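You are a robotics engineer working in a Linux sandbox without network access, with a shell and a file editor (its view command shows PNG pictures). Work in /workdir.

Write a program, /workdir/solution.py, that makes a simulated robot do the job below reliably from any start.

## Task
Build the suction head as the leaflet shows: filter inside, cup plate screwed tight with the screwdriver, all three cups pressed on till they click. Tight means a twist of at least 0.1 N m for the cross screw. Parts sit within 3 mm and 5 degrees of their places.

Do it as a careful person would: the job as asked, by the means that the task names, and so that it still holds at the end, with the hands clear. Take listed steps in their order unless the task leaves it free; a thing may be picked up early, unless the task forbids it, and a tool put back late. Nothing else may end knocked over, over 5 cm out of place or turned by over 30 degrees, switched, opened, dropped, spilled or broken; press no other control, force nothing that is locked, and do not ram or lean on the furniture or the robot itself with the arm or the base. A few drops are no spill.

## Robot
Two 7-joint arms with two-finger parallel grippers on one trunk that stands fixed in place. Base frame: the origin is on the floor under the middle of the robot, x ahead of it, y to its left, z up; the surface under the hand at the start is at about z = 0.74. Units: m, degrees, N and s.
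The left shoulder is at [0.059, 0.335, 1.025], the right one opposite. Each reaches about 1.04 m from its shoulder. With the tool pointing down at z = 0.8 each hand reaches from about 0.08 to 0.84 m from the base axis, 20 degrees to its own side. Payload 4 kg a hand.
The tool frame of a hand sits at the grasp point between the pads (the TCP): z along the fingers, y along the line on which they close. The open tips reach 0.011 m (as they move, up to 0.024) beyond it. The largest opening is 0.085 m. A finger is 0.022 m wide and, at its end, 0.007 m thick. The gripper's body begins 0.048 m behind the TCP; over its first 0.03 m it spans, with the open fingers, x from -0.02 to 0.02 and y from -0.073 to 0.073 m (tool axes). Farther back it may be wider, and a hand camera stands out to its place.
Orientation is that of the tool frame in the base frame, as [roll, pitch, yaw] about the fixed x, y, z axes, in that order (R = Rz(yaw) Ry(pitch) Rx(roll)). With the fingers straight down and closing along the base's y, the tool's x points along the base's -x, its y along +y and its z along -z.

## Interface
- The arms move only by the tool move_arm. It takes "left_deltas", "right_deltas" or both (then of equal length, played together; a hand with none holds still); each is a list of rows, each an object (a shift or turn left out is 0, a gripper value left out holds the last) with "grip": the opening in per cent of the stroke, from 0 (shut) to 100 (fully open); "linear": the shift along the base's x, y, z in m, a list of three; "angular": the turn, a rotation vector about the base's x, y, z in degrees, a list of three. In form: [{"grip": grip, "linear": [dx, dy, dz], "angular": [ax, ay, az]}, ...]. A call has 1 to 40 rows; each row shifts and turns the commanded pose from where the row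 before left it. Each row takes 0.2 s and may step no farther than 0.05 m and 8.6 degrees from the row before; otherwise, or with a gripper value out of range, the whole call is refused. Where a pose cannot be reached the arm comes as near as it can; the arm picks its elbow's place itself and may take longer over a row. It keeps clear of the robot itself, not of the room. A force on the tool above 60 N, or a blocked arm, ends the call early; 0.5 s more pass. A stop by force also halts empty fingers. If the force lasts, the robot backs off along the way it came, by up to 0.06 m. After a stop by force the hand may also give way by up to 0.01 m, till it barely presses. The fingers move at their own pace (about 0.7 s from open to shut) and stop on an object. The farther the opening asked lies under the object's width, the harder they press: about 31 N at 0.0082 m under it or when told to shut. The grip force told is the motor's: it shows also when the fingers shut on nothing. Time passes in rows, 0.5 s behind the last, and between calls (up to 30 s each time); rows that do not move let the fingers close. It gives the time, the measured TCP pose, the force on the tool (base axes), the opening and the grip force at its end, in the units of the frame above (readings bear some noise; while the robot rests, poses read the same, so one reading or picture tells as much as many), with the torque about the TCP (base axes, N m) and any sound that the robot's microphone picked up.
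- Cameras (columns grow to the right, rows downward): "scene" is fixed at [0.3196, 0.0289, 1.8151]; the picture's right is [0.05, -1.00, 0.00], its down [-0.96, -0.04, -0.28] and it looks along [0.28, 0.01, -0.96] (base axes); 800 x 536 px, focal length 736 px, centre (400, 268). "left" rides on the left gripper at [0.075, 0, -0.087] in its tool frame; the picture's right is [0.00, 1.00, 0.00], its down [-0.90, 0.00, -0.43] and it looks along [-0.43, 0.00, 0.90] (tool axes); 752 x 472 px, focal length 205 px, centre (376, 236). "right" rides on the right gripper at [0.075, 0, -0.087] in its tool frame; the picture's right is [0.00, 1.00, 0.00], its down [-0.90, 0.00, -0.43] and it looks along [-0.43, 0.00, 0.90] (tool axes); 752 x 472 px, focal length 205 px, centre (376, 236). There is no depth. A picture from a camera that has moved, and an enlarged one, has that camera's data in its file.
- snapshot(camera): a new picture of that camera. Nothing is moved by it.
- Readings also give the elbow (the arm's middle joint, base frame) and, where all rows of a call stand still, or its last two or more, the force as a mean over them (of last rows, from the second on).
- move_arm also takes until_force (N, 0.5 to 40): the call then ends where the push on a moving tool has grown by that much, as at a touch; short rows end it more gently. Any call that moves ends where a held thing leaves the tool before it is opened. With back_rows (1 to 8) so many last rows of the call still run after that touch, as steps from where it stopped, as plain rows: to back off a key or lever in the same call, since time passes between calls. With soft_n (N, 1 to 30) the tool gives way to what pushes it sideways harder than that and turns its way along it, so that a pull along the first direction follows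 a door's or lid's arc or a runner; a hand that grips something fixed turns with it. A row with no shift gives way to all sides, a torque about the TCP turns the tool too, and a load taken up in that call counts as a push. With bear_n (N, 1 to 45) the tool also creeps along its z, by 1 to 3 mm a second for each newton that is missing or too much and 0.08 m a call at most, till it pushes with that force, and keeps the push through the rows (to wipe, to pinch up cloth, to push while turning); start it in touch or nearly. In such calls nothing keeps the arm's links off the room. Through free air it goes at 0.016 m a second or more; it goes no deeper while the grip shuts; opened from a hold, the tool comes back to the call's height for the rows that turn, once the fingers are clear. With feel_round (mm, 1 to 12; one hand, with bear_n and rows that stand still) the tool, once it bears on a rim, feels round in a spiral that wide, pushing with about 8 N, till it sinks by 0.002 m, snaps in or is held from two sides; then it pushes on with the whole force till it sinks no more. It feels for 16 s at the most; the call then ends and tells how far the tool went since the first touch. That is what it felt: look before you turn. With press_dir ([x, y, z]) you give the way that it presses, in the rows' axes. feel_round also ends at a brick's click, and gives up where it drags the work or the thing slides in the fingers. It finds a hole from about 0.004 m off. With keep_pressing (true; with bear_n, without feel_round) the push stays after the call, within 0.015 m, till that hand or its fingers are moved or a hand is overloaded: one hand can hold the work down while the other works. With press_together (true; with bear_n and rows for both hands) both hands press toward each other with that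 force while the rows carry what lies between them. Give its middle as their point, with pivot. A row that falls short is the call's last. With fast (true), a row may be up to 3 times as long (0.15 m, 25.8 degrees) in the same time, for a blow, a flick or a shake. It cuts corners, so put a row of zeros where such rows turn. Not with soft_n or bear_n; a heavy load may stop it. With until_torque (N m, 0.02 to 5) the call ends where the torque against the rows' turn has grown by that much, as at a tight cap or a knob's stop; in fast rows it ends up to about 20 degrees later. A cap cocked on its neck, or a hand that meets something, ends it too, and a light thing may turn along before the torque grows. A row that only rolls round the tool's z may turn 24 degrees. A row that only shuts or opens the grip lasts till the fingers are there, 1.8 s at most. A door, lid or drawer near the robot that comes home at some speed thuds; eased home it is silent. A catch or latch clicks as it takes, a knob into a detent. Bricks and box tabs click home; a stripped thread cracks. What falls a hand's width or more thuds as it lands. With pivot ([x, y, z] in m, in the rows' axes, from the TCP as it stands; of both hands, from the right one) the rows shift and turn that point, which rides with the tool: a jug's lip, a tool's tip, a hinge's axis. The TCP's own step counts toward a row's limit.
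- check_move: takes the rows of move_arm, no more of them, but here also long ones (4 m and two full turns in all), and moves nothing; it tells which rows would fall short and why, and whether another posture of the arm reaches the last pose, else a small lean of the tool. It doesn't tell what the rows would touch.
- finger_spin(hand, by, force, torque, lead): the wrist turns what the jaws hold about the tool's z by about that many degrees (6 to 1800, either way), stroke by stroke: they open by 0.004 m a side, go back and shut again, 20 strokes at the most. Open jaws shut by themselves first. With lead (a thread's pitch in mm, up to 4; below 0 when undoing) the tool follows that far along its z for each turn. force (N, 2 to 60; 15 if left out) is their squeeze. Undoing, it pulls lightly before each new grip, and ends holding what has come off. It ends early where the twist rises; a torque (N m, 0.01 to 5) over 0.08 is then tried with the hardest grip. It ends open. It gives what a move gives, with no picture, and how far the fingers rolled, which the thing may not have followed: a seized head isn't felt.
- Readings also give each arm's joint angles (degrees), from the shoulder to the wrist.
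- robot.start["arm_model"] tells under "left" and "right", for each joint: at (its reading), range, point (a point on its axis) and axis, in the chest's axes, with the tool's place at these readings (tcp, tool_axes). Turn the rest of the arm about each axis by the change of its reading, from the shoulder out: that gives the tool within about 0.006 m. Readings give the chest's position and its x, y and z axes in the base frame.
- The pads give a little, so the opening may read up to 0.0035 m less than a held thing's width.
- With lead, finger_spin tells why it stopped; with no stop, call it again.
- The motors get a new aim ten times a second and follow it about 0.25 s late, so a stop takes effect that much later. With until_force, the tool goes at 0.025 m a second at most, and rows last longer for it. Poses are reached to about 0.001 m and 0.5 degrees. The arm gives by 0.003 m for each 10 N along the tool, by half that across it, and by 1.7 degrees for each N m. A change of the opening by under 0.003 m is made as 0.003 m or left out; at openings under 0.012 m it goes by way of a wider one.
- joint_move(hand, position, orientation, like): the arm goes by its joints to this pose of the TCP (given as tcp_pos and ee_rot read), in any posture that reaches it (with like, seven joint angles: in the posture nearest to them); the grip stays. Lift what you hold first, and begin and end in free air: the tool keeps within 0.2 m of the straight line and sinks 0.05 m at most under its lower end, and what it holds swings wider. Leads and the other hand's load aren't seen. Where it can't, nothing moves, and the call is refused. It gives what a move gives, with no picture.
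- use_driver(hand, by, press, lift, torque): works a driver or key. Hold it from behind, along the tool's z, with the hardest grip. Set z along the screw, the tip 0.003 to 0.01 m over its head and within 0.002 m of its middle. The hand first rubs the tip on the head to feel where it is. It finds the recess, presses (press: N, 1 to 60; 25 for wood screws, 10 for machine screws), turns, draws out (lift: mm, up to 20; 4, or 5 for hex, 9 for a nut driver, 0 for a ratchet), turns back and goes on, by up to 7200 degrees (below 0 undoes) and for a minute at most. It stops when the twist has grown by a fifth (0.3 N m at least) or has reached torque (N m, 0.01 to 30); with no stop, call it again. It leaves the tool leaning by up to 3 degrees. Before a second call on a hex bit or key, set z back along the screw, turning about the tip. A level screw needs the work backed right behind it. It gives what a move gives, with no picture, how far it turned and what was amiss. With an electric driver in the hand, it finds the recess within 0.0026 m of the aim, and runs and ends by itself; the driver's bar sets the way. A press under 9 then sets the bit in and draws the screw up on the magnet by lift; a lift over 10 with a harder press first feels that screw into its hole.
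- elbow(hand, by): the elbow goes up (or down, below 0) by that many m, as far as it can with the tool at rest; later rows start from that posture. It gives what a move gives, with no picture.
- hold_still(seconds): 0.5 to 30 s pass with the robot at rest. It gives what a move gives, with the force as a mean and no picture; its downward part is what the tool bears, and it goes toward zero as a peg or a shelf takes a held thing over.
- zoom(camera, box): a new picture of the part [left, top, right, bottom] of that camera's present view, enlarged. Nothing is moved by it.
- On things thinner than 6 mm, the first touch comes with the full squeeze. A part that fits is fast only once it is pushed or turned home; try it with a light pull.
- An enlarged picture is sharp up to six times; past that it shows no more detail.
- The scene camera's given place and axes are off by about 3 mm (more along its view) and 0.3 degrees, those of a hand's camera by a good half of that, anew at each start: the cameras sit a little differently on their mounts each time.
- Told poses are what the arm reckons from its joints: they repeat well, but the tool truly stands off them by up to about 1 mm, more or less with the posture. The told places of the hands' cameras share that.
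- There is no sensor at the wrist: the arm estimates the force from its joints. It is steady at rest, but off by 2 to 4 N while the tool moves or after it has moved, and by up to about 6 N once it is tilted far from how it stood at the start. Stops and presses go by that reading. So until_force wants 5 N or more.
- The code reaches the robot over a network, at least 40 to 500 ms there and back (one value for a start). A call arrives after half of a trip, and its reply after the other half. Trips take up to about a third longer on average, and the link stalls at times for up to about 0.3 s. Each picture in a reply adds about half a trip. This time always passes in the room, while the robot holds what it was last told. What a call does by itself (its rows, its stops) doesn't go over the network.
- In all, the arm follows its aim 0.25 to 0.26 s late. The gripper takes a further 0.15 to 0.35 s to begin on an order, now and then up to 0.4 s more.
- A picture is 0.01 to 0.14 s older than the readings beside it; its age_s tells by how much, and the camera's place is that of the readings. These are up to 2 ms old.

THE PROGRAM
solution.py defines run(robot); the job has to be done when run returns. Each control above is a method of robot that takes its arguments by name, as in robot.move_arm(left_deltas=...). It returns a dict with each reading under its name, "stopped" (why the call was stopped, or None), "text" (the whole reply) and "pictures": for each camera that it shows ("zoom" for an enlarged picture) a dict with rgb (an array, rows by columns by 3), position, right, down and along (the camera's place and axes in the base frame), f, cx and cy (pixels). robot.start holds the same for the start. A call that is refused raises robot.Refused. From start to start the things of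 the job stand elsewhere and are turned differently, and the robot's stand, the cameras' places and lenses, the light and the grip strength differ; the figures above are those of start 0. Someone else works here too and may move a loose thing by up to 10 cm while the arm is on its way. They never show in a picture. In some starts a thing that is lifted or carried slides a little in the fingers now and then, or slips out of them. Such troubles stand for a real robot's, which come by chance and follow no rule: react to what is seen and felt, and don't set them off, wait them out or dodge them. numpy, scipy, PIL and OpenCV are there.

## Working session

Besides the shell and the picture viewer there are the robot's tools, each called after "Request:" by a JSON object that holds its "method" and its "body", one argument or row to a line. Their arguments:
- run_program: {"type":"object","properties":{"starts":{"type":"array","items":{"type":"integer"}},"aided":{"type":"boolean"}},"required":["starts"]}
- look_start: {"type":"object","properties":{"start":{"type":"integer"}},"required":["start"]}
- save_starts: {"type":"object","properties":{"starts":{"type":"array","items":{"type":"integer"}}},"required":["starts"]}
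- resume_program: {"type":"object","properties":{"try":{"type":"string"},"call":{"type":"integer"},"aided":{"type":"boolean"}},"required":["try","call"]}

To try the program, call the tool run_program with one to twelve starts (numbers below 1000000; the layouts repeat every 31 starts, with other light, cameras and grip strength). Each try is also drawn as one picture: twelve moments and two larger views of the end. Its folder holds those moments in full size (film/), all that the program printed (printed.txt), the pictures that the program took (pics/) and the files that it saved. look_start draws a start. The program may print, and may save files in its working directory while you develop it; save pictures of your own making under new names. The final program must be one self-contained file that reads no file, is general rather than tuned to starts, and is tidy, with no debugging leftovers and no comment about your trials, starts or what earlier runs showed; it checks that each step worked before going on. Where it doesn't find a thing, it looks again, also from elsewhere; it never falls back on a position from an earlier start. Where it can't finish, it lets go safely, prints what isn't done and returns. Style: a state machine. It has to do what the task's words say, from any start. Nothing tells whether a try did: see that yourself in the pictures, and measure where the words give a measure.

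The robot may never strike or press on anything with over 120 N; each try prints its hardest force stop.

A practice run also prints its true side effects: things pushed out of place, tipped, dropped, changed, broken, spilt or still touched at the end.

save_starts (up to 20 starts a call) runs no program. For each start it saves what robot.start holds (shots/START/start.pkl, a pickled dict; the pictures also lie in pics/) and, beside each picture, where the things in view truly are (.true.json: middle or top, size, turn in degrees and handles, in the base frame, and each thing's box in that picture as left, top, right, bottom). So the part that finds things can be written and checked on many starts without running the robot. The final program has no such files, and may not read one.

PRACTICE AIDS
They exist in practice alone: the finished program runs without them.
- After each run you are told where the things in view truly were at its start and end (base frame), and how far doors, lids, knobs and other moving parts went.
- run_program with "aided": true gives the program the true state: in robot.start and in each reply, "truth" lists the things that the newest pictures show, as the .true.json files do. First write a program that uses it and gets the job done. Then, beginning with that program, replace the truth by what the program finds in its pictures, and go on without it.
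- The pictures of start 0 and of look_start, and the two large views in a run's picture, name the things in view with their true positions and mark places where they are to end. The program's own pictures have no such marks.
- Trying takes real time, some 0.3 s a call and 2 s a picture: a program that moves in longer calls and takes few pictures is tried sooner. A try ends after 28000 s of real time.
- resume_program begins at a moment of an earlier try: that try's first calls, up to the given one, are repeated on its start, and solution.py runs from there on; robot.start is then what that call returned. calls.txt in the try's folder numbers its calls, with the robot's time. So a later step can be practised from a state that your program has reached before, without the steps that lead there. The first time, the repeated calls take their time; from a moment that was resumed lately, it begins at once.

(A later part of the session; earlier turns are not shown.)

```bash
cd /workdir; head -c 29000 src/60_hands*
```

```text
# ----------------------------------------------------------- finding and handling

STROKE_TURN = 270

# From the housing's top: where the left hand looks from (x, y, z, yaw), and the spots that are searched for screws.
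LOOKOUTS = ((0.0, 0.12, 0.02, 270), (-0.09, 0.09, 0.02, 30), (0.0, 0.1, 0.14, 170), (-0.15, 0.2, 0.14, 30))
TILES = sorted(box((-0.33, -0.11, 0.11, 0.3), (-0.45, -0.2, 0.08, 0.36), [-HOUSING_TOP]), key=np.linalg.norm)


class Worker:
    """The skills that the job's steps are made of: to find, take, carry, set in and put down."""

    def __init__(self, robot):
        readings = dict(robot.start)
        self.left, self.right = self.arms = [Arm(robot, name, readings) for name in ("left", "right")]
        self.scene = Camera(robot, "scene")
        self.bench, self.upset, self.tried, self.homes = None, False, [], {}

    def other(self, arm):
        return self.right if arm is self.left else self.left

    # Getting about

    def travel(self, arm, goal, alone=True):
        """Takes a hand to a pose by the lowest way that clears the bench."""
        if near(arm.pose, goal, 0.003, 2):
            return
        if alone and not near(self.other(arm).pose, self.other(arm).parking, 0.01, 5):
            self.travel(self.other(arm), self.other(arm).parking, alone=False)
        relief, points = self.bench.relief(), arm.points()
        aside = pose([0.45, 0.15 * arm.side, 0.9], tool_axes(120 * arm.side))
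        far_back = any(near(T, arm.parkings[1], 0.05, 180) for T in (arm.pose, goal))
        routes = [arm.parkings[:1]] if far_back else [[], arm.parkings[:1], [aside]]
        for by_way_of, least in itertools.product(routes, (0.03, 0.07, 0.12, 0.18)):
            way = flight(arm, [*by_way_of, goal], relief, least)
            cruise = arm.path(way, 0.012, 4)[len(arm.path(way[:1], 0.012, 4)) - 1:]
            if all(relief.room(apply(raised(T, -0.012), points)) == 0.012 for T in cruise) and arm.can_follow(way + [goal]):
                return arm.go(*way, goal, step=0.015 if arm.load else 0.045)
        raise Setback(f"the {arm.name} hand has no clear way")

    def hover(self, arm, point, yaw):
        self.travel(arm, lookout(arm, point, yaw, self.bench.relief()))

    def lift_off(self, arm, height):
        """Lifts a hand; if it or its load is under the head's overhang, it is drawn out first."""
        relief = self.bench.relief()
        for steps in range(10):
            roofed = relief.roofed(apply(arm.pose, arm.points()), 0.006)
            if not len(roofed):
                break
            outward = unit((roofed.mean(axis=0) - origin(self.bench.housing)) * [1, 1, 0])
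            arm.go(shifted(arm.pose, 0.012 * outward) if steps else backed(arm.pose, 0.02), step=0.006)
        arm.lift(height, step=0.008)

    def park(self):
        for arm in self.arms:
            self.travel(arm, arm.parking, alone=False)

    # Finding

    def overview(self, point=None, radius=None):
        return self.scene.look(point, radius, hidden=self.left.solids + self.right.solids)

    def scan(self, look, passed_over):
        """Notes the loose things that one camera shows; look(point, radius) takes its pictures.

        After a setback a thing may have fallen any way, so what is newly seen is inspected.
        """
        bench, whole, new = self.bench, look(), []
        for kind, guesses in bench.coloured_spots(whole, passed_over):
            known = [t for t in bench.all(kind) if any(apart(t.middle, foot) < 0.008 for foot, _ in guesses)]
            if known:
                bench.note(known[0])
            elif not passed_over or bench.unseen(kind):
                middle = np.mean([foot for foot, _ in guesses], axis=0) + 0.02 * Z
                new.append(bench.recognise(kind, look(middle, kind.radius + 0.03), guesses, 0.007))
                bench.note(new[-1])
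        examined = [screw.middle for screw in bench.all(SCREW)] + bench.misses
        for tile in apply(bench.housing, TILES):
            if bench.unseen(SCREW) and angle(tile - whole.position, -Z) < 55:
                for foot in bench.small_marks(look(tile, 0.16))[:5]:
                    if bench.unseen(SCREW) and all(apart(foot, p) > 0.01 for p in examined):
                        examined.append(foot)
                        screw = bench.recognise(SCREW, look(foot, 0.03), [(foot, None)], 0.003)
                        if all(apart(screw.middle, miss) > 0.01 for miss in bench.misses):
                            new.append(screw)
                            bench.note(screw)
        for thing in sorted(new, key=lambda thing: -thing.quality):
            likely = thing.quality > (0.36 if thing.kind is SCREW else 0.0)
            if self.upset and likely and (thing in bench.loose or bench.unseen(thing.kind)):
                self.inspect(thing)

    def sees(self, arm, thing):
        return self.bench.relief(thing).shows(thing, origin(arm.pose @ arm.camera.place))

    def vantages(self, arm, thing):
        """Tool poses over a thing, or else beside it, turned step by step, from which the hand's camera sees it."""
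        over, relief, others = thing.middle + 0.08 * Z, self.bench.relief(), self.bench.relief(thing)
        yaws = arm.posture(pose(over, tool_axes(0)))[3] + np.arange(-120, 121, 20)
        for beside in (0, 0.05, 0.09):
            poses = [lookout(arm, over - beside * heading(yaw), yaw, relief) for yaw in yaws]
            good = [T for T in poses if others.shows(thing, origin(T @ arm.camera.place))]
            if len(good) > 3:
                break
        return good or poses

    def inspect(self, thing):
        """Looks at a thing from three sides, and notes it as it truly sits."""
        arm = min(self.arms, key=lambda arm: apart(arm.shoulder, thing.middle))
        arm.grip(STROKE)
        poses, views = self.vantages(arm, thing), []
        for i in sorted({0, len(poses) // 2, len(poses) - 1}):
            with suppress(Setback):
                self.travel(arm, poses[i])
                views.append(arm.look(thing.middle, 1.4 * thing.kind.radius + 0.018))
        leaning = self.bench.recognise_leaning(thing, views) if len(views) > 1 else thing
        if leaning.quality > Bench.LEAST_QUALITY[thing.kind]:
            self.bench.forget(thing)
            self.bench.note(leaning)

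    def survey(self):
        """Finds the loose things with the scene camera and, while some are missing, with the hands' cameras."""
        self.park()
        self.scan(self.overview, [])
        for (x, y, z, yaw), arm in itertools.product(LOOKOUTS, self.arms):
            if any(self.bench.unseen(kind) for kind in KINDS):
                self.hover(arm, origin(self.bench.housing) + [x, y * arm.side, z], yaw * arm.side)
                self.scan(arm.look, list(self.bench.loose))
        self.upset = False

    def find(self, kind):
        self.survey()
        if not self.bench.all(kind):
            self.bench.misses = []
            raise Setback(f"no {kind.name} is to be seen")
        return self.bench.all(kind)

    def look_again(self, arm, thing):
        """A close look at a thing under the hand, from another side if it is hidden; returns it as it now lies."""
        kind = thing.kind
        if not self.sees(arm, thing):
            self.travel(arm, min(self.vantages(arm, thing), key=lambda T: difference(arm.pose, T)[1]))
        hint = bearing(thing.pose[:3, 0] if kind is CUP_PLATE else thing.axis)
        floors = [floor for floor in self.bench.floors(kind, thing.middle) if abs(floor - thing.floor) < 0.02]
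        guesses = [(np.append(thing.middle[:2], floor), hint) for floor in floors or [thing.floor]]
        self.bench.forget(thing)
        seen = self.bench.recognise(kind, arm.look(thing.middle, kind.radius + 0.012), guesses, 0.004, thing)
        if not self.bench.note(seen):
            self.bench.misses.append(thing.middle)
            raise Setback(f"the {kind.name} is not where it was")
        return seen

    def confirm(self, kind, seats):
        """Looks which of these seats hold their part, and records those; returns whether the kind is complete."""
        if kind is SCREW:
            self.hover(self.left, origin(self.bench.housing) + 0.08 * Z, 180)
            view = self.left.look(origin(self.bench.housing), 0.05)
        else:
            self.park()
            view = self.overview(origin(self.bench.housing), 0.1)
        self.bench.mounted = [thing for thing in self.bench.mounted if thing.kind is not kind]
        for seat in seats:
            seen, quality = fit([view], SEATED_LOOKS[kind], seat, (0.002, 0.002, 0), rounds=5)
            if quality > Bench.LEAST_QUALITY[kind] and apart(origin(seen), origin(seat)) < 0.003:
                self.bench.mounted.append(Thing(kind, seat))
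        return not self.bench.free_seats(kind)

    # Taking

    def plan(self, thing, goals, arms, for_good=True, limit=np.inf, more=()):
        """The best grasp that brings a thing to one of the goals: for good, or just to another place."""
        return best_grasp(arms, thing, grasps_on(thing, for_good), goals, self.bench.relief(thing, more), self.tried, limit)

    def take(self, thing, plan):
        """Takes a thing by the grasp that plan(thing) gives; returns the arm, or None if there is no grasp."""
        for looks in range(4):
            grasp = plan(thing)
            if not grasp:
                return None
            arm = grasp.arm
            if looks and hovers(arm, grasp):
                break
            try:
                if abs(arm.opening - grasp.opening) > 0.002:
                    arm.grip(grasp.opening)
                self.travel(arm, arm.within_reach(grasp.before(HOVER)))
            except Setback:
                self.tried.append(grasp.pose)
                raise
            if looks == 0 or looks < 3 and self.sees(arm, thing):
                thing = self.look_again(arm, thing)
        self.tried.append(grasp.pose)
        self.close_on(thing, grasp)
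        self.homes.setdefault(thing.kind, thing.pose)
        self.lift_off(arm, 0.02)
        return arm

    def close_on(self, thing, grasp):
        arm, kind = grasp.arm, thing.kind
        if abs(arm.opening - grasp.opening) > 0.002:
            arm.grip(grasp.opening)
        arm.go_exactly(grasp.before(HOVER - 0.005))
        self.bench.forget(thing)
        arm.move(grasp.pose, step=0.004, until_force=10)
        if origin(arm.pose)[2] > origin(grasp.pose)[2] + 0.004:
            raise Setback(f"the fingers met something on their way to the {kind.name}")
        rise = 0.0
        if kind is SCREW and thing.lies and arm.lower(0.004, 5, 0.001):
            rise = origin(arm.pose)[2] + 0.001 - origin(grasp.pose)[2]
            arm.lift(0.001)
        arm.go_exactly(raised(grasp.pose, rise))
        hold = hold_of(raised(arm.pose, -rise), thing)
        arm.grip(0)
        least, most = (0.005, 0.021) if kind is SCREW else (0.55 * grasp.span, grasp.span + 0.003)
        if not least < arm.opening < most:
            arm.grip(grasp.opening)
            raise Setback(f"the fingers did not close on the {kind.name}")
        arm.load = Thing(kind, shifted(hold, -apply(hold, kind.grip_at * Z)[1] * Y))

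    def check_load(self, arm):
        """Measures how the load sits in the fingers; returns the picture."""
        kind = arm.load.kind
        view = arm.look(arm.held.along(0.3 * kind.length), kind.radius + 0.02)
        pivot = pose(arm.load.along(kind.grip_at))
        squeeze = np.diag([1, min(1, arm.opening / kind.width) if kind is SUCTION_CUP else 1, 1, 1])
        looks = [(name, moved(squeeze @ inverse(pivot) @ arm.load.pose, solids))
                 for name, solids in HELD_LOOKS.get(kind, kind.looks)]
        shift = np.array((0.0015, 0.0007, 0.0002) if kind is SCREW else (0.002, 0.0007, 0.0015))
        T, quality = max((fit([view], looks, arm.pose @ pivot, k * shift, k * np.array((1, 3, 2.5)), arm.pose[:3, :3], rounds=5)
                          for k in (0.5, 1, 1.5)), key=lambda result: result[1])
        arm.load = Thing(kind, inverse(arm.pose) @ T @ inverse(pivot) @ arm.load.pose, quality)
        if quality < 0.33:
            raise Setback(f"the {kind.name} sits askew in the fingers")
        return view

    # Giving up the load

    def choose_goal(self, arm, goals):
        _, goal = best_goal(arm, arm.load.pose, max(arm.opening, arm.load.kind.width) + 0.006, goals, self.bench.relief())
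        if goal is None:
            raise Setback(f"the {arm.load.kind.name} cannot be brought to its place as it is held")
        return goal

    def bring(self, arm, goal, height, marks=None):
        """Carries the load to this height over the goal; returns the goal as the marks round it show it there."""
        self.travel(arm, raised(goal @ inverse(arm.load.pose), height))
        view = self.check_load(arm)
        if not marks:
            return goal
        sight = unit(origin(goal) - view.position)
        seen, quality = fit([view], marks, goal, (0.002 * sight[2] ** 2, 0.002, 0), frame=axes(Z, sight),
                            hidden=arm.held.solids, rounds=5)
        return seen if quality > 0.35 else goal

    def set_in(self, arm, goal, depth, slack, offsets):
        """Lowers the load into a seat of this depth till it is within the slack of the goal, trying each offset."""
        for offset in offsets:
            seat = shifted(goal, offset) @ inverse(arm.load.pose)
            arm.go_exactly(raised(seat, depth + 0.003))
            arm.lower(depth + 0.006)
            if origin(arm.pose)[2] < origin(seat)[2] + slack:
                return
            arm.lift(origin(seat)[2] + depth + 0.003 - origin(arm.pose)[2], step=0.004)
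        raise Setback(f"the {arm.load.kind.name} does not go in")

    def release(self, arm, play=0.008):
        """Opens the fingers a little and lifts them off."""
        arm.let_go(max(arm.opening, arm.load.kind.width) + play)
        arm.lift(HOVER, step=0.01)

    def put_down(self, arm, goals):
        goal = self.choose_goal(arm, goals)
        self.travel(arm, raised(goal @ inverse(arm.load.pose), 0.02))
        arm.lower(0.033)
        self.release(arm)

    def at_home(self, thing):
        """Whether this is the screwdriver, lying where it was found."""
        if thing.kind is not DRIVER:
            return False
        home = Thing(DRIVER, self.homes.get(DRIVER, thing.pose))
        return apart(thing.middle, home.middle) < 0.03 and angle(thing.axis, home.axis) < 12

    def resting_places(self, kind, side):
        """Goals at which to leave a thing; for the screwdriver, where it was found or on bare table just beside."""
        if kind is not DRIVER:
            return spare_places(kind, self.bench.relief(), side)
        home, relief = raised(self.homes[DRIVER], 0.003), self.bench.relief(*self.bench.all(DRIVER))
        line = apply(home, np.linspace(0 * Z, DRIVER.length * Z, 30))
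        return [(shifted(home, offset), 300 * np.linalg.norm(offset)) for offset in probing(0.007, 3)
                if not offset.any() or relief.height(line + offset, 0.012).max() < TABLE + 0.001]

    def move_aside(self, thing, side):
        """Moves a thing to a place where it can be taken well; returns whether it could."""
        places = self.resting_places(thing.kind, side)
        arm = self.take(thing, lambda seen: self.plan(seen, places, self.arms, for_good=False))
        if arm:
            self.put_down(arm, places)
        return bool(arm)

    def fetch(self, kind, goals, arms=None):
        """Takes a thing so that it can go to one of the goals, moving awkward ones or their neighbours first."""
        arms = arms or self.arms
        side = min(arms, key=lambda arm: apart(arm.shoulder, origin(goals[0][0]))).side
        for limit in (9, 14, 19, np.inf):
            things = self.find(kind)
            plans = [(grasp.cost, i) for i, thing in enumerate(things) if (grasp := self.plan(thing, goals, arms, limit=limit))]
            if plans:
                arm = self.take(things[min(plans)[1]], lambda seen: self.plan(seen, goals, arms, limit=limit + 3))
                if arm:
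                    return arm
                continue
            neighbours = [t for t in self.bench.loose if t.kind is not kind
                          and any(apart(t.middle, thing.middle) < t.kind.radius + 0.06 for thing in things)]
            any(self.move_aside(thing, side) for thing in things + neighbours if not self.at_home(thing))
        for thing in self.bench.all(kind):
            self.bench.forget(thing)
            self.bench.misses.append(thing.middle)
        raise Setback(f"there is no way to take the {kind.name}")

    def hand_over(self, giver, hold, width):
        """The other hand takes the screwdriver, to hold it in this way where it is so wide."""
        taker = self.other(giver)
        taker.grip(width + 0.025)
        self.travel(taker, backed(giver.held.pose @ inverse(hold), 0.08), alone=False)
        view = taker.look(giver.held.middle, 0.1)
        to_middle = pose(0.11 * Z)
        looks = [(name, moved(inverse(to_middle), solids)) for name, solids in HELD_LOOKS[DRIVER]]
        seen, quality = fit([view], looks, giver.held.pose @ to_middle, (0.0015, 0.0015, 0.001), (1, 1, 0),
                            giver.held.pose[:3, :3], giver.solids[:6], rounds=5)
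        if quality < 0.3:
            raise Setback("the screwdriver does not show where it should be held")
        grasp = seen @ inverse(to_middle) @ inverse(hold)
        taker.go_exactly(backed(grasp, 0.06))
        taker.move(grasp, step=0.004, until_force=8)
        if not near(taker.pose, grasp, 0.004, 3):
            taker.go(backed(taker.pose, 0.08))
            raise Setback("the fingers met the screwdriver too early")
        taker.grip(0)
        if not 0.75 * width < taker.opening < 1.3 * width:
            taker.grip(width + 0.025)
            taker.go(backed(taker.pose, 0.08))
            raise Setback("the fingers did not close on the screwdriver")
        taker.load = Thing(DRIVER, hold)
        giver.let_go(giver.opening + 0.025)
        giver.go(backed(giver.pose, 0.09), step=0.02)

    # Cups

    def push_home(self, arm, seat):
        """Presses on a loose cup with the shut fingers."""
        arm.grip(0)
        rim = apply(raised(seat, LOOSE_CUP - CUP_SEAT), SUCTION_CUP.length * Z)
        touches = [backed(pose(rim, tool_axes(yaw) @ turn(Y, pitch)), fingertip(0))
                   for pitch in (0, -10, 10, -20, 20) for yaw in range(0, 360, 15)]
        touch = min(touches, key=lambda T: arm.strain(T) + angle(T[:3, 2], -Z) / 5 + difference(arm.pose, T)[1] / 90)
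        self.travel(arm, raised(touch, 0.005))
        arm.lower(0.025)
        arm.press(origin(touch)[2] - 0.02)
        arm.lift(HOVER)

    def straighten(self, arm, seat, grasp):
        """Sets a cup upright, as it has some play on its nipple; returns whether it stands straight."""
        for _ in range(5):
            arm.grip(SUCTION_CUP.width + 0.013)
            self.travel(arm, raised(grasp, HOVER))
            view = arm.look(apply(seat, 0.02 * Z), 0.04)
            seen, quality = fit([view], SUCTION_CUP.looks, seat, (0.0003, 0.0003, 0.0005), (4, 4, 0), rounds=5)
            if quality < 0.35 or angle(seen[:3, 2], Z) < 2.3:
                return quality >= 0.35
            lean = SUCTION_CUP.grip_at * seen[:3, 2] * [1, 1, 0]
            arm.go_exactly(shifted(grasp, lean + 0.025 * Z))
            arm.lower(0.025, 10, 0.004)
            arm.grip(0)
            arm.go(shifted(arm.pose, -lean - 0.0015 * unit(lean)), step=0.002)
        arm.grip(SUCTION_CUP.width + 0.013)
        return False

    # Driving

    def driver_axes(self, arm, head):
        """How to hold the screwdriver at a stroke's start: upright, or leaning as far as the arm's length asks."""
        boss = apply(self.bench.housing, (BOSS_TOP + 0.015) * Z)
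        toward = np.cross(Z, unit((arm.shoulder - head) * [1, 1, 0]))
        yaw = arm.posture(pose(head + 0.16 * Z, tool_axes(0)))[3] + STROKE_TURN / 2 + 5
        R = tool_axes(yaw) @ arm.load.pose[:3, :3]
        for lean in range(12):
            leaning = swing(R[:, 2], turn(toward, lean) @ Z) @ R
            poses = [pose(boss, leaning)] + [pose(head, leaning @ turn(Z, -a)) for a in range(0, STROKE_TURN + 1, 45)]
            if all(arm.posture(T @ inverse(arm.load.pose))[0] < 0.725 for T in poses):
                break
        return leaning

    def find_bit(self, arm, R):
        """Measures where the bit is: by a touch on the plate's boss, and in a picture with the boss behind it."""
        boss = apply(self.bench.housing, BOSS_TOP * Z)
        self.travel(arm, pose(boss + 0.012 * Z, R) @ inverse(arm.load.pose))
        for _ in range(3):
            if not arm.lower(0.025, 5, 0.001):
                raise Setback("the bit does not touch the plate")
            excess = origin(arm.held.pose)[2] - boss[2]
            arm.load = Thing(DRIVER, arm.load.pose @ pose(-excess * Z))
            if abs(excess) < 0.0006:
                break
        arm.lift(0.01)
        view, held = arm.look(origin(arm.held.pose), 0.03), arm.held.pose
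        seen, quality = held, 0.0
        for slide, spin in itertools.product((0, -0.004, 0.004, -0.008, 0.008, -0.012, 0.012), (0, 45)):
            T = shifted(held, slide * arm.pose[:3, 0]) @ pose(R=turn(Z, spin))
            if quality < 0.65:
                result = fit([view], [("dark", WINGS)], T, (0.002, 0.0015, 0), (0, 0, 20), arm.pose[:3, :3], moved(T, BLADE))
                seen, quality = max(result, (seen, quality), key=lambda pair: pair[1])
        if quality < 0.4:
            raise Setback("the bit does not show where it should be")
        tip = apply(inverse(arm.pose), origin(seen))
        arm.load = Thing(DRIVER, pose(tip, swing(arm.load.axis, arm.load.along(0.165) - tip) @ arm.load.pose[:3, :3]))

    def set_bit(self, arm, head, R):
        """Lowers the bit into the recess of the screw head at this point."""
        arm.go(*[pose(head + height * Z, R) @ inverse(arm.load.pose) for height in (0.022, 0.005)], step=0.012)
        arm.rest()
        miss = (head - origin(arm.held.pose)) * [1, 1, 0]
        if np.linalg.norm(miss) > 0.0005:
            arm.go(shifted(arm.pose, miss - 0.001 * Z))
        arm.lower(0.016, 5, 0.001)

    def find_head(self, arm, seat):
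        """The top of the screw that stands in this seat, as the driving hand sees it, or None."""
        top = apply(seat, SCREW.length * Z)
        self.find_bit(arm, self.driver_axes(arm, top))
        self.travel(arm, pose(top + 0.035 * Z, self.driver_axes(arm, top)) @ inverse(arm.load.pose))
        seen, quality = fit([arm.look(top, 0.03)], SEATED_LOOKS[SCREW], seat, (0.002, 0.002, 0),
                            hidden=arm.held.solids, rounds=5)
        return apply(seen, SCREW.length * Z) if quality > 0.48 else None

    def drive(self, arm, head):
        """Drives the screw whose head stood at this point, stroke by stroke, till it is down and the twist rises."""
        def left_to_go():
            return origin(arm.held.pose)[2] - (head[2] - RECESS - SCREW_TRAVEL)

        least = SCREW_TRAVEL
        for _ in range(14):
            self.find_bit(arm, self.driver_axes(arm, head))
            R = self.driver_axes(arm, head)
            self.set_bit(arm, head, R)
            risen = arm.twist(head, R[:, 2], STROKE_TURN, 8.2 if min(least, left_to_go()) > 0.0016 else 3.0)
            least = min(least, left_to_go())
            tight = risen and left_to_go() < 0.0012 and arm.twist(head, R[:, 2], 24, 2.0)
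            arm.lift(0.03, step=0.006)
            if tight:
                return
        raise Setback("the screw does not get tight")
```

```bash
cd /workdir; tail -c +29001 src/60_hands*; cat src/70_job*; cat dev/debug.py
```

```text
# ---------------------------------------------------------------------- the job

WORK_AREA = box(np.linspace(0.35, 0.85, 9), np.linspace(-0.25, 0.4, 9), [TABLE])
HANDOVER = pose([0.42, -0.06, 0.805], axes([0, 1, 1], Z))
HANDLE_HOLD = inverse(pose(0.155 * Z, axes(-Z, Y)))


class Job(Worker):
    """The state machine. Each state returns the next one; after a Setback it is entered anew by way of recover."""
    PATIENCE = 24

    def __init__(self, robot):
        super().__init__(robot)
        self.interrupted, self.felt_home = None, {CUP_PLATE: [], SUCTION_CUP: []}
        self.head, self.tight = None, 0
        self.blade_hold = None

    def run(self):
        state, visits = self.get_ready, Counter()
        while state:
            visits[state] += 1
            if visits[state] > self.PATIENCE:
                state = self.give_up
            try:
                following = state()
            except Setback as setback:
                print(f"{state.__name__}: {setback}")
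                if state != self.recover:
                    self.interrupted, visits[self.recover] = state, 0
                following = self.recover
            state = following

    def get_ready(self):
        for arm in self.arms:
            arm.unwind()
            arm.calibrate()
            arm.lift(0.09, step=0.045)
            for arm.parking in arm.parkings:
                arm.go(arm.parking)
                if self.scene.look(hidden=arm.solids).share(WORK_AREA) > 0.95:
                    break
        return self.find_fixtures

    def find_fixtures(self):
        if self.bench:
            self.park()
        self.scene.balance(self.scene.look(np.array([0.5, 0.05, TABLE]), 0.15))
        view = self.scene.look()
        housing, leaflet = find_housing(view), find_leaflet(view)
        if housing is None or leaflet is None:
            raise Setback("the housing or the leaflet is not to be seen")
        looks = [("red", SEAL), ("dark", TAPPED_HOLES)]
        housing, _ = fit([self.scene.look(origin(housing), 0.06)], looks, housing, (0.002, 0.002, 0))
        self.bench = Bench(housing, leaflet)
        places = []
        for yaw in (60, 240):
            self.hover(self.left, origin(housing) + 0.07 * Z, yaw)
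            T, quality = fit([self.left.look(origin(housing), 0.06)], looks, housing, (0.006, 0.006, 0), (0, 0, 2), rounds=5)
            if quality < 0.4:
                raise Setback("the housing is not where it seemed to be")
            places.append(T)
        error = np.mean([origin(T) for T in places], axis=0) - origin(housing)
        yaw = np.mean([bearing(T[:3, 0]) for T in places])
        self.scene.error = self.scene.error + error
        self.bench = Bench(pose(origin(housing) + error, turn(Z, yaw)), shifted(leaflet, error))
        return self.insert_filter

    def insert_filter(self):
        seats = self.bench.seats(AIR_FILTER)
        if self.confirm(AIR_FILTER, seats):
            return self.clear_round_housing
        goals = spun(seats)
        arm = self.fetch(AIR_FILTER, goals)
        goal = self.bring(arm, self.choose_goal(arm, goals), 0.045, [("red", moved(pose(FILTER_DEPTH * Z), SEAL))])
        self.set_in(arm, goal, FILTER_DEPTH, 0.004, probing(0.0015, 2))
        self.release(arm)
        return self.insert_filter

    def clear_round_housing(self):
        """Moves away the screws and cups that the growing head would overhang."""
        self.survey()
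        bench = self.bench
        head = moved(bench.housing, CUP_PLATE.solids) + [s for seat in bench.seats(SUCTION_CUP) for s in moved(seat, CUP)]
        for thing in bench.all(SCREW) + bench.all(SUCTION_CUP):
            places = self.resting_places(thing.kind, 1)
            if apart(thing.middle, origin(bench.housing)) < 0.16:
                now, later = (self.plan(thing, places, self.arms, False, more=more) for more in ((), head))
                if now and (not later or later.cost > now.cost + 2.5) and self.move_aside(thing, 1):
                    return self.clear_round_housing
        return self.seat_plate

    def seat_plate(self):
        if self.confirm(CUP_PLATE, self.felt_home[CUP_PLATE]):
            return self.stand_screw
        goal = self.bench.housing
        arm = self.fetch(CUP_PLATE, [(goal, 0)])
        self.bring(arm, goal, 0.035)
        self.set_in(arm, goal, 0.014, 0.0035, probing(0.0012, 2))
        self.felt_home[CUP_PLATE] = [goal]
        self.bench.mounted.append(Thing(CUP_PLATE, goal))
        self.release(arm)
        return self.seat_plate

    def stand_screw(self):
        seats = [raised(seat, -SCREW_TRAVEL * (i < self.tight)) for i, seat in enumerate(self.bench.seats(SCREW))]
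        if self.confirm(SCREW, seats):
            return self.take_driver
        goals = spun([raised(seat, 0.002) for seat in self.bench.free_seats(SCREW)])
        arm = self.fetch(SCREW, goals)
        if abs(arm.opening - SCREW.width) > 0.002:
            raise Setback("the screw is not held by its head")
        goal = self.bring(arm, self.choose_goal(arm, goals), 0.016, [("dark", [ring(0.0034, PLATE_TOP - 0.0025)])])
        self.set_in(arm, goal, PLATE_TOP - 0.002, 0.003, probing(0.0012, 2))
        self.release(arm, 0.005)
        return self.stand_screw

    def take_driver(self):
        """The right hand lifts the screwdriver by its blade, and the left takes its handle from behind."""
        giver = self.fetch(DRIVER, [(HANDOVER, 0)], [self.right])
        self.blade_hold = giver.load.pose
        self.travel(giver, HANDOVER @ inverse(giver.load.pose))
        self.hand_over(giver, HANDLE_HOLD, 0.031)
        return self.tighten

    def tighten(self):
        if not self.left.load:
            return self.take_driver
        if self.head is None:
            self.head = self.find_head(self.left, self.bench.seats(SCREW)[self.tight])
        if self.head is None:
            return self.return_driver
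        self.drive(self.left, self.head)
        self.head, self.tight = None, self.tight + 1
        return self.tighten if self.tight < SCREW.count else self.return_driver

    def return_driver(self):
        if self.left.load:
            self.travel(self.left, HANDOVER @ inverse(self.left.load.pose))
            self.hand_over(self.left, self.blade_hold, DRIVER.width)
            self.put_down(self.right, self.resting_places(DRIVER, self.right.side))
        if self.at_home(self.find(DRIVER)[0]):
            return self.press_cup if self.tight == SCREW.count else self.stand_screw
        goals = self.resting_places(DRIVER, self.right.side)
        self.put_down(self.fetch(DRIVER, goals), goals)
        return self.return_driver

    def press_cup(self):
        if self.confirm(SUCTION_CUP, self.felt_home[SUCTION_CUP]):
            print("The suction head is built.")
            return None
        goals = spun(self.bench.free_seats(SUCTION_CUP))
        arm = self.fetch(SUCTION_CUP, goals)
        seat = self.choose_goal(arm, goals)
        nipple = moved(pose(-NIPPLES[0] - CUP_SEAT * Z), BRASS[1:2]) + lathe((-0.005, 0.0078), (0.0005, 0.0078))
        goal = self.bring(arm, seat, 0.032, [("brass", nipple)])
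        grasp, clicks = goal @ inverse(arm.load.pose), arm.clicks
        self.set_in(arm, goal, 0.01, 0.012, [np.zeros(3)])
        arm.press(origin(grasp)[2] - 0.004)
        if arm.clicks == clicks and origin(arm.pose)[2] > origin(grasp)[2] + 0.005:
            raise Setback("the cup does not go onto the nipple")
        self.release(arm, 0.012)
        if arm.clicks == clicks:
            self.push_home(arm, goal)
        if arm.clicks == clicks:
            raise Setback("the cup does not click")
        self.bench.mounted.append(Thing(SUCTION_CUP, seat))
        self.felt_home[SUCTION_CUP] = [cup.pose for cup in self.bench.built_in(SUCTION_CUP)]
        if not self.straighten(arm, goal, grasp):
            print("A cup may not stand quite straight.")
        return self.press_cup

    def recover(self):
        """Lifts the hands clear and frees them; only a screwdriver in working hold is kept."""
        self.upset = True
        for arm in sorted(self.arms if self.bench else [], key=lambda arm: bool(arm.load)):
            headroom = origin(arm.parking)[2] - origin(arm.pose)[2]
            if headroom > 0.01:
                self.lift_off(arm, HOVER if not arm.load else 0.03)
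            if arm.flipped or not arm.load and not arm.can_follow([raised(arm.pose, 0.01), arm.parking]):
                arm.move(arm.within_reach(raised(arm.pose, max(0.01, headroom))))
                arm.unwind()
            if arm.load and not (arm.load.kind is DRIVER and near(arm.load.pose, HANDLE_HOLD, 0.05, 30)):
                self.put_down(arm, self.resting_places(arm.load.kind, arm.side))
        return self.interrupted

    def give_up(self):
        """Leaves the hands empty and clear, and tells what is not done."""
        if DRIVER in self.homes:
            with suppress(Setback):
                self.return_driver()
        for arm in self.arms:
            with suppress(Setback):
                if arm.load:
                    arm.lower(arm.held.floor - TABLE + 0.005, step=0.005)
                    self.release(arm)
        if self.bench:
            with suppress(Setback):
                self.park()
        for kind in (AIR_FILTER, CUP_PLATE, SCREW, SUCTION_CUP):
            missing = len(self.bench.free_seats(kind)) if self.bench else kind.count
            if missing:
                print(f"Not done: {missing} x {kind.name} not in place.")
        if self.tight < SCREW.count:
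            print(f"Not done: {SCREW.count - self.tight} x screw not tight.")


def run(robot):
    Job(robot).run()

# ---- development aids (not part of the final program)
import os, time, pickle, traceback
np.set_printoptions(precision=4, suppress=True, linewidth=200)
DBG = dict(n=0, truth=[], calls=0, t=0)
os.makedirs('dbg', exist_ok=True)
NAMES = {'air filter': AIR_FILTER, 'cup plate': CUP_PLATE, 'cross screw': SCREW, 'suction cup': SUCTION_CUP, 'cross screwdriver': DRIVER}
import builtins
LOG = open('log.txt', 'w'); MOVES = open('moves.txt', 'w')
def say(*a): builtins.print('[%d %.0fs]' % (DBG['calls'], DBG['t']), *a, file=LOG, flush=True)
def print(*a): say('!!', *a)
class Spy:
    def __init__(s, robot): s._r = robot; s.start = robot.start; s.Refused = robot.Refused
    def __getattr__(s, name):
        f = getattr(s._r, name)
        def g(**kw):
            DBG['calls'] += 1
            r = f(**kw)
            if 'truth' in r and r.get('pictures'): DBG['truth'] = r['truth']
            if 't' in r: DBG['t'] = r['t']
            if 'left_tcp_pos' in r:
                for h in ('left', 'right'):
                    if h + '_deltas' in kw or kw.get('hand') == h:
                        builtins.print(DBG['calls'], name, h, len(kw.get(h + '_deltas', [])), {k: v for k, v in kw.items() if 'deltas' not in k}, [x for x in kw.get(h + '_deltas', [])[:1] if 'grip' in x], r[h + '_tcp_pos'], r[h + '_ee_rot'], 'F', r[h + '_wrist_force'], 'w', r[h + '_opening'], r[h + '_gripper_force'], r[h + '_joint angles'], (r['stopped'] or '')[:70], file=MOVES, flush=True)
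            if name == 'check_move' and 'every row is in reach' not in r['text']: say('   check_move:', r['text'][:160].replace('\n', ' '))
            heard = [l for l in r['text'].split('\n') if 'heard' in l]
            if heard: say('   ', heard)
            if r.get('stopped') and 'as much as was asked' not in r['stopped']: say('   stop:', r['stopped'][:150])
            if name == 'use_driver': say('   ', [l for l in r['text'].split('\n') if not l.startswith(('left', 'right', 'chest', 't:'))])
            return r
        return g
def overlay(view, items, tag):
    DBG['n'] += 1
    im = np.clip(view.rgb * 160, 0, 255).astype(np.uint8)[..., ::-1].copy()
    for solids in items:
        try: p, n = view.outline(solids, count=70)
        except Exception: continue
        for u in view.project(p): cv2.circle(im, (int(u[0] * 8), int(u[1] * 8)), 7, (0, 0, 255), -1, cv2.LINE_AA, 3)
    cv2.putText(im, '%d %s' % (DBG['calls'], tag), (5, 25), 0, 0.8, (0, 255, 255), 2)
    cv2.imwrite('dbg/%03d_%s.jpg' % (DBG['n'], tag.split()[0]), im)
    if KEEP_VIEWS:
        v = View.__new__(View); v.__dict__.update(view.__dict__); v.shades = {}; v.rgb = view.rgb.astype(np.float16)
        pickle.dump(dict(view=v.__dict__, items=items, truth=DBG['truth'], tag=tag, extra=DBG.pop('extra', None)), open('dbg/%03d_%s.pkl' % (DBG['n'], tag.split()[0]), 'wb'))
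KEEP_VIEWS = True
def versus(thing):
    tr = [u for u in DBG['truth'] if NAMES.get(u['name']) is thing.kind]
    m = thing.middle if thing.kind is not CUP_PLATE else apply(thing.pose, [-0.0145, 0, 0.015])
    s = '%s q%.2f at %s tilt %.0f' % (thing.kind.name, thing.quality, m.round(4), angle(thing.axis, Z))
    if thing.kind is CUP_PLATE: s += ' yaw %.1f' % wrap(bearing(thing.pose[:3, 0]) - 90)
    if not tr: return s
    u = min(tr, key=lambda u: np.linalg.norm(np.array(u['centre']) - m))
    return s + ' | off %s tilt %s yaw %s' % (((m - u['centre']) * 1000).round(1), u['tilt'], u['yaw'])
_rec = Bench.recognise
def recognise(self, kind, view, guesses, doubt, before=None):
    t = _rec(self, kind, view, guesses, doubt, before)
    who = 'scene' if view.position[2] > 1.3 else 'hand'
    say('  see(%s)' % who, versus(t)); DBG['extra'] = (guesses, enc(self), enc(before))
    overlay(view, [moved(t.pose, s) for _, s in kind.looks], '%s_%s q%.2f' % (who, kind.name, t.quality))
    return t
Bench.recognise = recognise
_lean = Bench.recognise_leaning
def recognise_leaning(self, level, views):
    t0 = time.process_time(); t = _lean(self, level, views)
    say('  !! lean', versus(t), 'cpu %.0f' % (time.process_time() - t0))
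    for v in views:
        DBG['extra'] = (enc(level), enc(self), enc(t))
        overlay(v, [moved(t.pose, s) for _, s in t.kind.looks], 'lean_%s q%.2f' % (t.kind.name, t.quality))
    return t
Bench.recognise_leaning = recognise_leaning
_look = Camera.look
def look(self, *a, **k):
    DBG['view'] = _look(self, *a, **k); return DBG['view']
Camera.look = look
def wrap_method(cls, name, before=None, after=None):
    f = getattr(cls, name, None)
    if f is None: return
    def g(self, *a, **k):
        if before: before(self, *a, **k)
        r = None
        try:
            r = f(self, *a, **k); return r
        finally:
            if after:
                try: after(self, r, *a, **k)
                except Exception: say(traceback.format_exc())
    g.__name__ = name; setattr(cls, name, g)
def describe(T):
    yaw, lean = yaw_and_lean(T[:3, :3]); return '%s yaw %.0f lean %.0f@%.0f' % (origin(T).round(4), yaw, np.linalg.norm(lean), bearing(-T[:3, 2]))
def before_load(s, arm, *a, **k): DBG['hold'] = arm.load.pose
def after_load(s, r, arm, *a, **k):
    if not arm.load: return
    h = arm.held; d = arm.load.along(h.kind.grip_at) - apply(DBG['hold'], h.kind.grip_at * Z)
    h.quality = arm.load.quality; say('  load', versus(h), 'moved', (d * 1000).round(1), rotation_vector(arm.load.pose[:3, :3] @ DBG['hold'][:3, :3].T).round(1), 'open', arm.opening)
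    DBG['extra'] = (arm.pose, DBG['hold'], arm.opening)
    overlay(DBG['view'], [moved(h.pose, s) for _, s in HELD_LOOKS.get(h.kind, h.kind.looks)], 'load_%s q%.2f' % (h.kind.name, h.quality))
wrap_method(Worker, 'check_load', before_load, after_load)
wrap_method(Worker, 'close_on', lambda s, t, g: say(' grasp', t.kind.name, g.arm.name, describe(g.pose), 'open %.3f cost %.1f' % (g.opening, g.cost)),
            lambda s, r, t, g: say('  closed', g.arm.opening, 'off', ((origin(g.arm.pose) - origin(g.pose)) * 1000).round(1), 'q', g.arm.read('joint angles')))
wrap_method(Worker, 'set_in', lambda s, arm, goal, *a, **k: (say(' set_in', describe(goal @ inverse(arm.load.pose)), 'q', arm.read('joint angles')), DBG.update(goal=goal)), lambda s, *a, **k: DBG.pop('goal', None))
wrap_method(Arm, 'lower', None, lambda arm, r, *a, **k: 'goal' in DBG and arm.load and say('   poke', r, ((origin(arm.held.pose) - origin(DBG['goal'])) * 1000).round(1), arm.read('wrist_force')))
wrap_method(Worker, 'put_down', None, lambda s, r, arm, g: say(' put down', describe(arm.pose)))
wrap_method(Arm, 'calibrate', None, lambda s, r: say('calibrated', s.name, s.camera.error * 1000, s.read('joint angles')))
wrap_method(Job, 'find_fixtures', None, lambda s, r: s.bench and say('housing', origin(s.bench.housing), bearing(s.bench.housing[:3, 0]), s.scene.error))
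_fit = fit
def fit(views, looks, T, *a, **k):
    r = _fit(views, looks, T, *a, **k)
    who = __import__('sys')._getframe(1).f_code.co_name
    if who == 'find_bit': DBG.setdefault('qs', []).append(round(r[1], 2))
    elif who not in ('refit', 'check_load', 'calibrate', '<genexpr>', 'recognise_leaning'):
        say('  fit in', who, 'q%.2f' % r[1], 'moved', ((origin(r[0]) - origin(T)) * 1000).round(1), rotation_vector(r[0][:3, :3] @ T[:3, :3].T).round(1), 'to', origin(r[0]).round(4))
        DBG['extra'] = (T, a, k); overlay(views[0], [moved(r[0], s) for _, s in looks], '%s q%.2f' % (who, r[1]))
    return r
def enc(x):
    if isinstance(x, Thing): return ('Thing', x.kind.name, x.pose, x.quality)
    if isinstance(x, Kind): return ('Kind', x.name)
    if isinstance(x, View): return ('View', {**x.__dict__, 'shades': {}, 'rgb': x.rgb.astype(np.float16)})
    if isinstance(x, Bench): return ('Bench', enc(x.__dict__))
    if isinstance(x, list): return [enc(y) for y in x]
    if isinstance(x, dict): return {enc(k): enc(v) for k, v in x.items()}
    return x
def dec(x):
    K = {k.name: k for k in KINDS}
    if isinstance(x, tuple) and isinstance(x[0], str):
        if x[0] == 'Thing': return Thing(K[x[1]], x[2], x[3])
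        if x[0] == 'Kind': return K[x[1]]
        if x[0] == 'View': v = View.__new__(View); v.__dict__.update(x[1]); v.rgb = v.rgb.astype(np.float32); return v
        if x[0] == 'Bench': b = Bench(None, None); b.__dict__.update(dec(x[1])); return b
    if isinstance(x, list): return [dec(y) for y in x]
    if isinstance(x, dict): return {dec(k): dec(v) for k, v in x.items()}
    return x
def dump(job, name):
    os.makedirs('states', exist_ok=True)
    d = {k: enc(v) for k, v in job.__dict__.items() if k not in ('left', 'right', 'arms', 'scene', 'interrupted', 'get_ready')}
    cams = [(c.white, c.error) for c in (job.scene, job.left.camera, job.right.camera)]
    pickle.dump(dict(job=d, cams=cams, loads=[enc(a.load) for a in job.arms], state=name), open('states/%d_%s.pkl' % (DBG['calls'], name), 'wb'))
    say('STATE', name)
STATES = 'insert_filter clear_round_housing seat_plate stand_screw take_driver tighten return_driver press_cup give_up'.split()
for _n in STATES: wrap_method(Job, _n, lambda s, _n=_n: dump(s, _n))
RESUME = None
def restore(robot):
    import base64, zlib
    call, blob = RESUME; d = pickle.loads(zlib.decompress(base64.b64decode(blob)))
    job = Job(Spy(robot)); job.__dict__.update(dec(d['job'])); DBG['calls'] = call + 3
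    for c, (w, e) in zip((job.scene, job.left.camera, job.right.camera), d['cams']): c.white, c.error = w, e
    for a, l in zip(job.arms, d['loads']): a.load = dec(l); a.at_rest = False
    job.get_ready = getattr(job, d['state'])
    return job
def tipinfo(arm): return ((origin(arm.held.pose) - DBG['hole']) * 1000).round(1) if arm.load else None
wrap_method(Worker, 'drive', lambda s, arm, head: DBG.update(hole=head))
wrap_method(Worker, 'find_bit', None, lambda s, r, arm, R: arm.load and (say('  bit', (origin(arm.load.pose) * 1000).round(1), 'q', DBG.pop('qs', None), 'lean %.0f' % angle(R[:, 2], Z), arm.read('joint angles')),
            overlay(DBG['view'], [arm.held.solids[-2:]], 'bit')))
wrap_method(Worker, 'set_bit', None, lambda s, r, arm, *a: say('   touch', tipinfo(arm)))
wrap_method(Arm, 'twist', None, lambda arm, r, p, ax, deg, pace: say('   twist', deg, pace, r, tipinfo(arm), arm.read('wrist_force'), 'j7', arm.read('joint angles')[6]))
wrap_method(Arm, 'press', None, lambda arm, r, f: say('   press', arm.clicks, round(1000 * (origin(arm.pose)[2] - f), 1), arm.read('wrist_force'), arm.load and origin(arm.held.pose).round(4)))
def run(robot):
    t0 = time.process_time()
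    try: (restore(robot) if RESUME else Job(Spy(robot))).run()
    except Exception: say('!! CRASH', traceback.format_exc()[-1500:]); builtins.print('CRASH')
    say('cpu', round(time.process_time() - t0))
def after_slip(job, r):
    if DBG.get('lost') and not any(a.load for a in job.arms) and job.bench:
        job.park(); job.scene.look()
        say('!! LANDED', [((np.array(u['centre']) - origin(job.bench.housing)).round(3).tolist(), u['tilt']) for u in DBG['truth'] if NAMES.get(u['name']) is DBG['lost']])
    DBG['lost'] = None
_call = Arm.call
def call(self, tool, **k):
    kind = self.load and self.load.kind
    try: return _call(self, tool, **k)
    except Setback as e:
        if 'slipped' in str(e): DBG['lost'] = kind
        raise
Arm.call = call
wrap_method(Job, 'recover', None, after_slip)
_marks = Bench.small_marks
def small_marks(self, view):
    r = _marks(self, view); DBG['m'] = DBG.get('m', 0) + 1
    if DBG['m'] < 70:
        os.makedirs('marks', exist_ok=True)
        pickle.dump(dict(view=enc(view), bench=enc(self), truth=DBG['truth'], found=r), open('marks/%04d.pkl' % DBG['calls'], 'wb'))
    return r
Bench.small_marks = small_marks
MOST_CALLS = 2500
def cut(job):
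    if DBG['calls'] > MOST_CALLS: job.PATIENCE = 0
wrap_method(Job, 'recover', cut)
```

```bash
cd /workdir; cat dev/cams.py; python3 dev/cams.py; ls shots | sort -n | tr '\n' ' '; ls shots/62 shots/62/pics; cat mont.py
```

```text
import glob,json,re
import numpy as np
seen={}
for f in glob.glob('/workdir/runs/*/pics/000_scene.json')+glob.glob('/workdir/shots/*/pics/*scene.json'):
    m=re.search(r'start(\d+)|shots/(\d+)',f); n=int(m[1] or m[2])
    d=json.load(open(f))
    if 'position' in d: seen[n]=d
side=[]
for n in sorted(seen):
    d=seen[n]; a=np.array(d['along']); tilt=np.degrees(np.arccos(-a[2]))
    if tilt>28 or abs(d['position'][1])>0.3:
        side.append(n); print(n,n%31,np.round(d['position'],2),'tilt %.0f'%tilt,'az %.0f'%np.degrees(np.arctan2(a[1],a[0])),d['f'])
print(len(side),'of',len(seen),side)
6 6 [0.24 0.67 1.57] tilt 37 az -54 612.8
47 16 [0.26 0.8  1.42] tilt 51 az -63 614.4
51 20 [ 0.43 -0.51  1.54] tilt 43 az 76 736.0
62 0 [ 0.25 -0.73  1.23] tilt 65 az 67 736.3
64 2 [ 0.38 -0.6   1.51] tilt 43 az 70 618.9
67 5 [0.08 0.8  1.46] tilt 52 az -53 727.3
69 7 [0.26 0.58 1.58] tilt 41 az -56 548.9
98 5 [0.08 0.81 1.39] tilt 55 az -48 736.3
110 17 [0.11 0.7  1.43] tilt 53 az -49 715.1
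130 6 [-0.07  0.96  1.61] tilt 51 az -55 736.3
131 7 [ 0.16 -0.68  1.14] tilt 72 az 52 736.3
135 11 [0.39 0.38 1.76] tilt 24 az -47 546.9
167 12 [-0.12  1.36  1.76] tilt 58 az -62 736.3
168 13 [0.4  0.89 1.39] tilt 52 az -76 600.1
190 4 [0.43 0.32 1.75] tilt 24 az -56 646.7
15 of 141 [6, 47, 51, 62, 64, 67, 69, 98, 110, 130, 131, 135, 167, 168, 190]
0 1 2 3 4 5 6 7 8 9 10 11 12 13 14 15 16 17 18 19 20 40 41 43 44 45 46 48 49 51 66 68 71 72 73 74 75 76 77 79 80 81 82 93 94 95 96 97 98 99 100 101 102 103 104 105 106 107 108 109 110 111 112 113 124 125 126 127 128 129 130 131 132 133 134 135 136 137 138 139 140 141 142 143 144 155 156 157 158 159 160 161 162 163 164 165 166 167 168 169 170 171 172 173 174 175 186 187 188 189 190 191 192 193 194 195 196 197 198 199 200 import sys,cv2,numpy as np,os
def mont(files,out,cols=2,w=800):
    ims=[]
    for f in files:
        im=cv2.imread(f) if isinstance(f,str) else f
        s=w/im.shape[1]
        if s!=1: im=cv2.resize(im,None,fx=s,fy=s,interpolation=cv2.INTER_AREA if s<1 else cv2.INTER_CUBIC)
        if isinstance(f,str): cv2.putText(im,os.path.basename(f)[:-4],(5,20),0,0.6,(0,0,255),2)
        ims.append(im)
    h=max(i.shape[0] for i in ims)
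    ims=[np.pad(i,((0,h-i.shape[0]),(0,max(0,w-i.shape[1])),(0,0)))[:,:w] for i in ims]
    while len(ims)%cols: ims.append(np.zeros_like(ims[0]))
    cv2.imwrite(out,np.vstack([np.hstack(ims[j:j+cols]) for j in range(0,len(ims),cols)]))
if __name__=='__main__':
    mont(sys.argv[4:],sys.argv[1],int(sys.argv[2]),int(sys.argv[3]))ls: cannot access 'shots/62': No such file or directory
ls: cannot access 'shots/62/pics': No such file or directory
```

Request:
{"method": "save_starts", "body": {
  "starts": [31,32,33,34,35,36,37,38,39,42,47,50,62,63,64,65,67,69,70,78]
}}

```text
shots/31: start.pkl, pics/000_scene.true.json, pics/000_right.true.json, pics/000_left.true.json
shots/32: start.pkl, pics/000_scene.true.json, pics/000_right.true.json, pics/000_left.true.json
shots/33: start.pkl, pics/000_scene.true.json, pics/000_right.true.json, pics/000_left.true.json
shots/34: start.pkl, pics/000_scene.true.json, pics/000_right.true.json, pics/000_left.true.json
shots/35: start.pkl, pics/000_scene.true.json, pics/000_right.true.json, pics/000_left.true.json
shots/36: start.pkl, pics/000_scene.true.json, pics/000_right.true.json, pics/000_left.true.json
shots/37: start.pkl, pics/000_scene.true.json, pics/000_right.true.json, pics/000_left.true.json
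shots/38: start.pkl, pics/000_scene.true.json, pics/000_right.true.json, pics/000_left.true.json
shots/39: start.pkl, pics/000_scene.true.json, pics/000_right.true.json, pics/000_left.true.json
shots/42: start.pkl, pics/000_scene.true.json, pics/000_right.true.json, pics/000_left.true.json
shots/47: start.pkl, pics/000_scene.true.json, pics/000_right.true.json, pics/000_left.true.json
shots/50: start.pkl, pics/000_scene.true.json, pics/000_right.true.json, pics/000_left.true.json
shots/62: start.pkl, pics/000_scene.true.json, pics/000_right.true.json, pics/000_left.true.json
shots/63: start.pkl, pics/000_scene.true.json, pics/000_right.true.json, pics/000_left.true.json
shots/64: start.pkl, pics/000_scene.true.json, pics/000_right.true.json, pics/000_left.true.json
shots/65: start.pkl, pics/000_scene.true.json, pics/000_right.true.json, pics/000_left.true.json
shots/67: start.pkl, pics/000_scene.true.json, pics/000_right.true.json, pics/000_left.true.json
shots/69: start.pkl, pics/000_scene.true.json, pics/000_right.true.json, pics/000_left.true.json
shots/70: start.pkl, pics/000_scene.true.json, pics/000_right.true.json, pics/000_left.true.json
shots/78: start.pkl, pics/000_scene.true.json, pics/000_right.true.json, pics/000_left.true.json
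```

```bash
cd /workdir; python3 mont.py v/a.png 3 660 $(for n in 47 51 62 64 67 98 110 130 131 167 168 6; do echo shots/$n/pics/000_scene.png; done)
```

```text
(no output)
```

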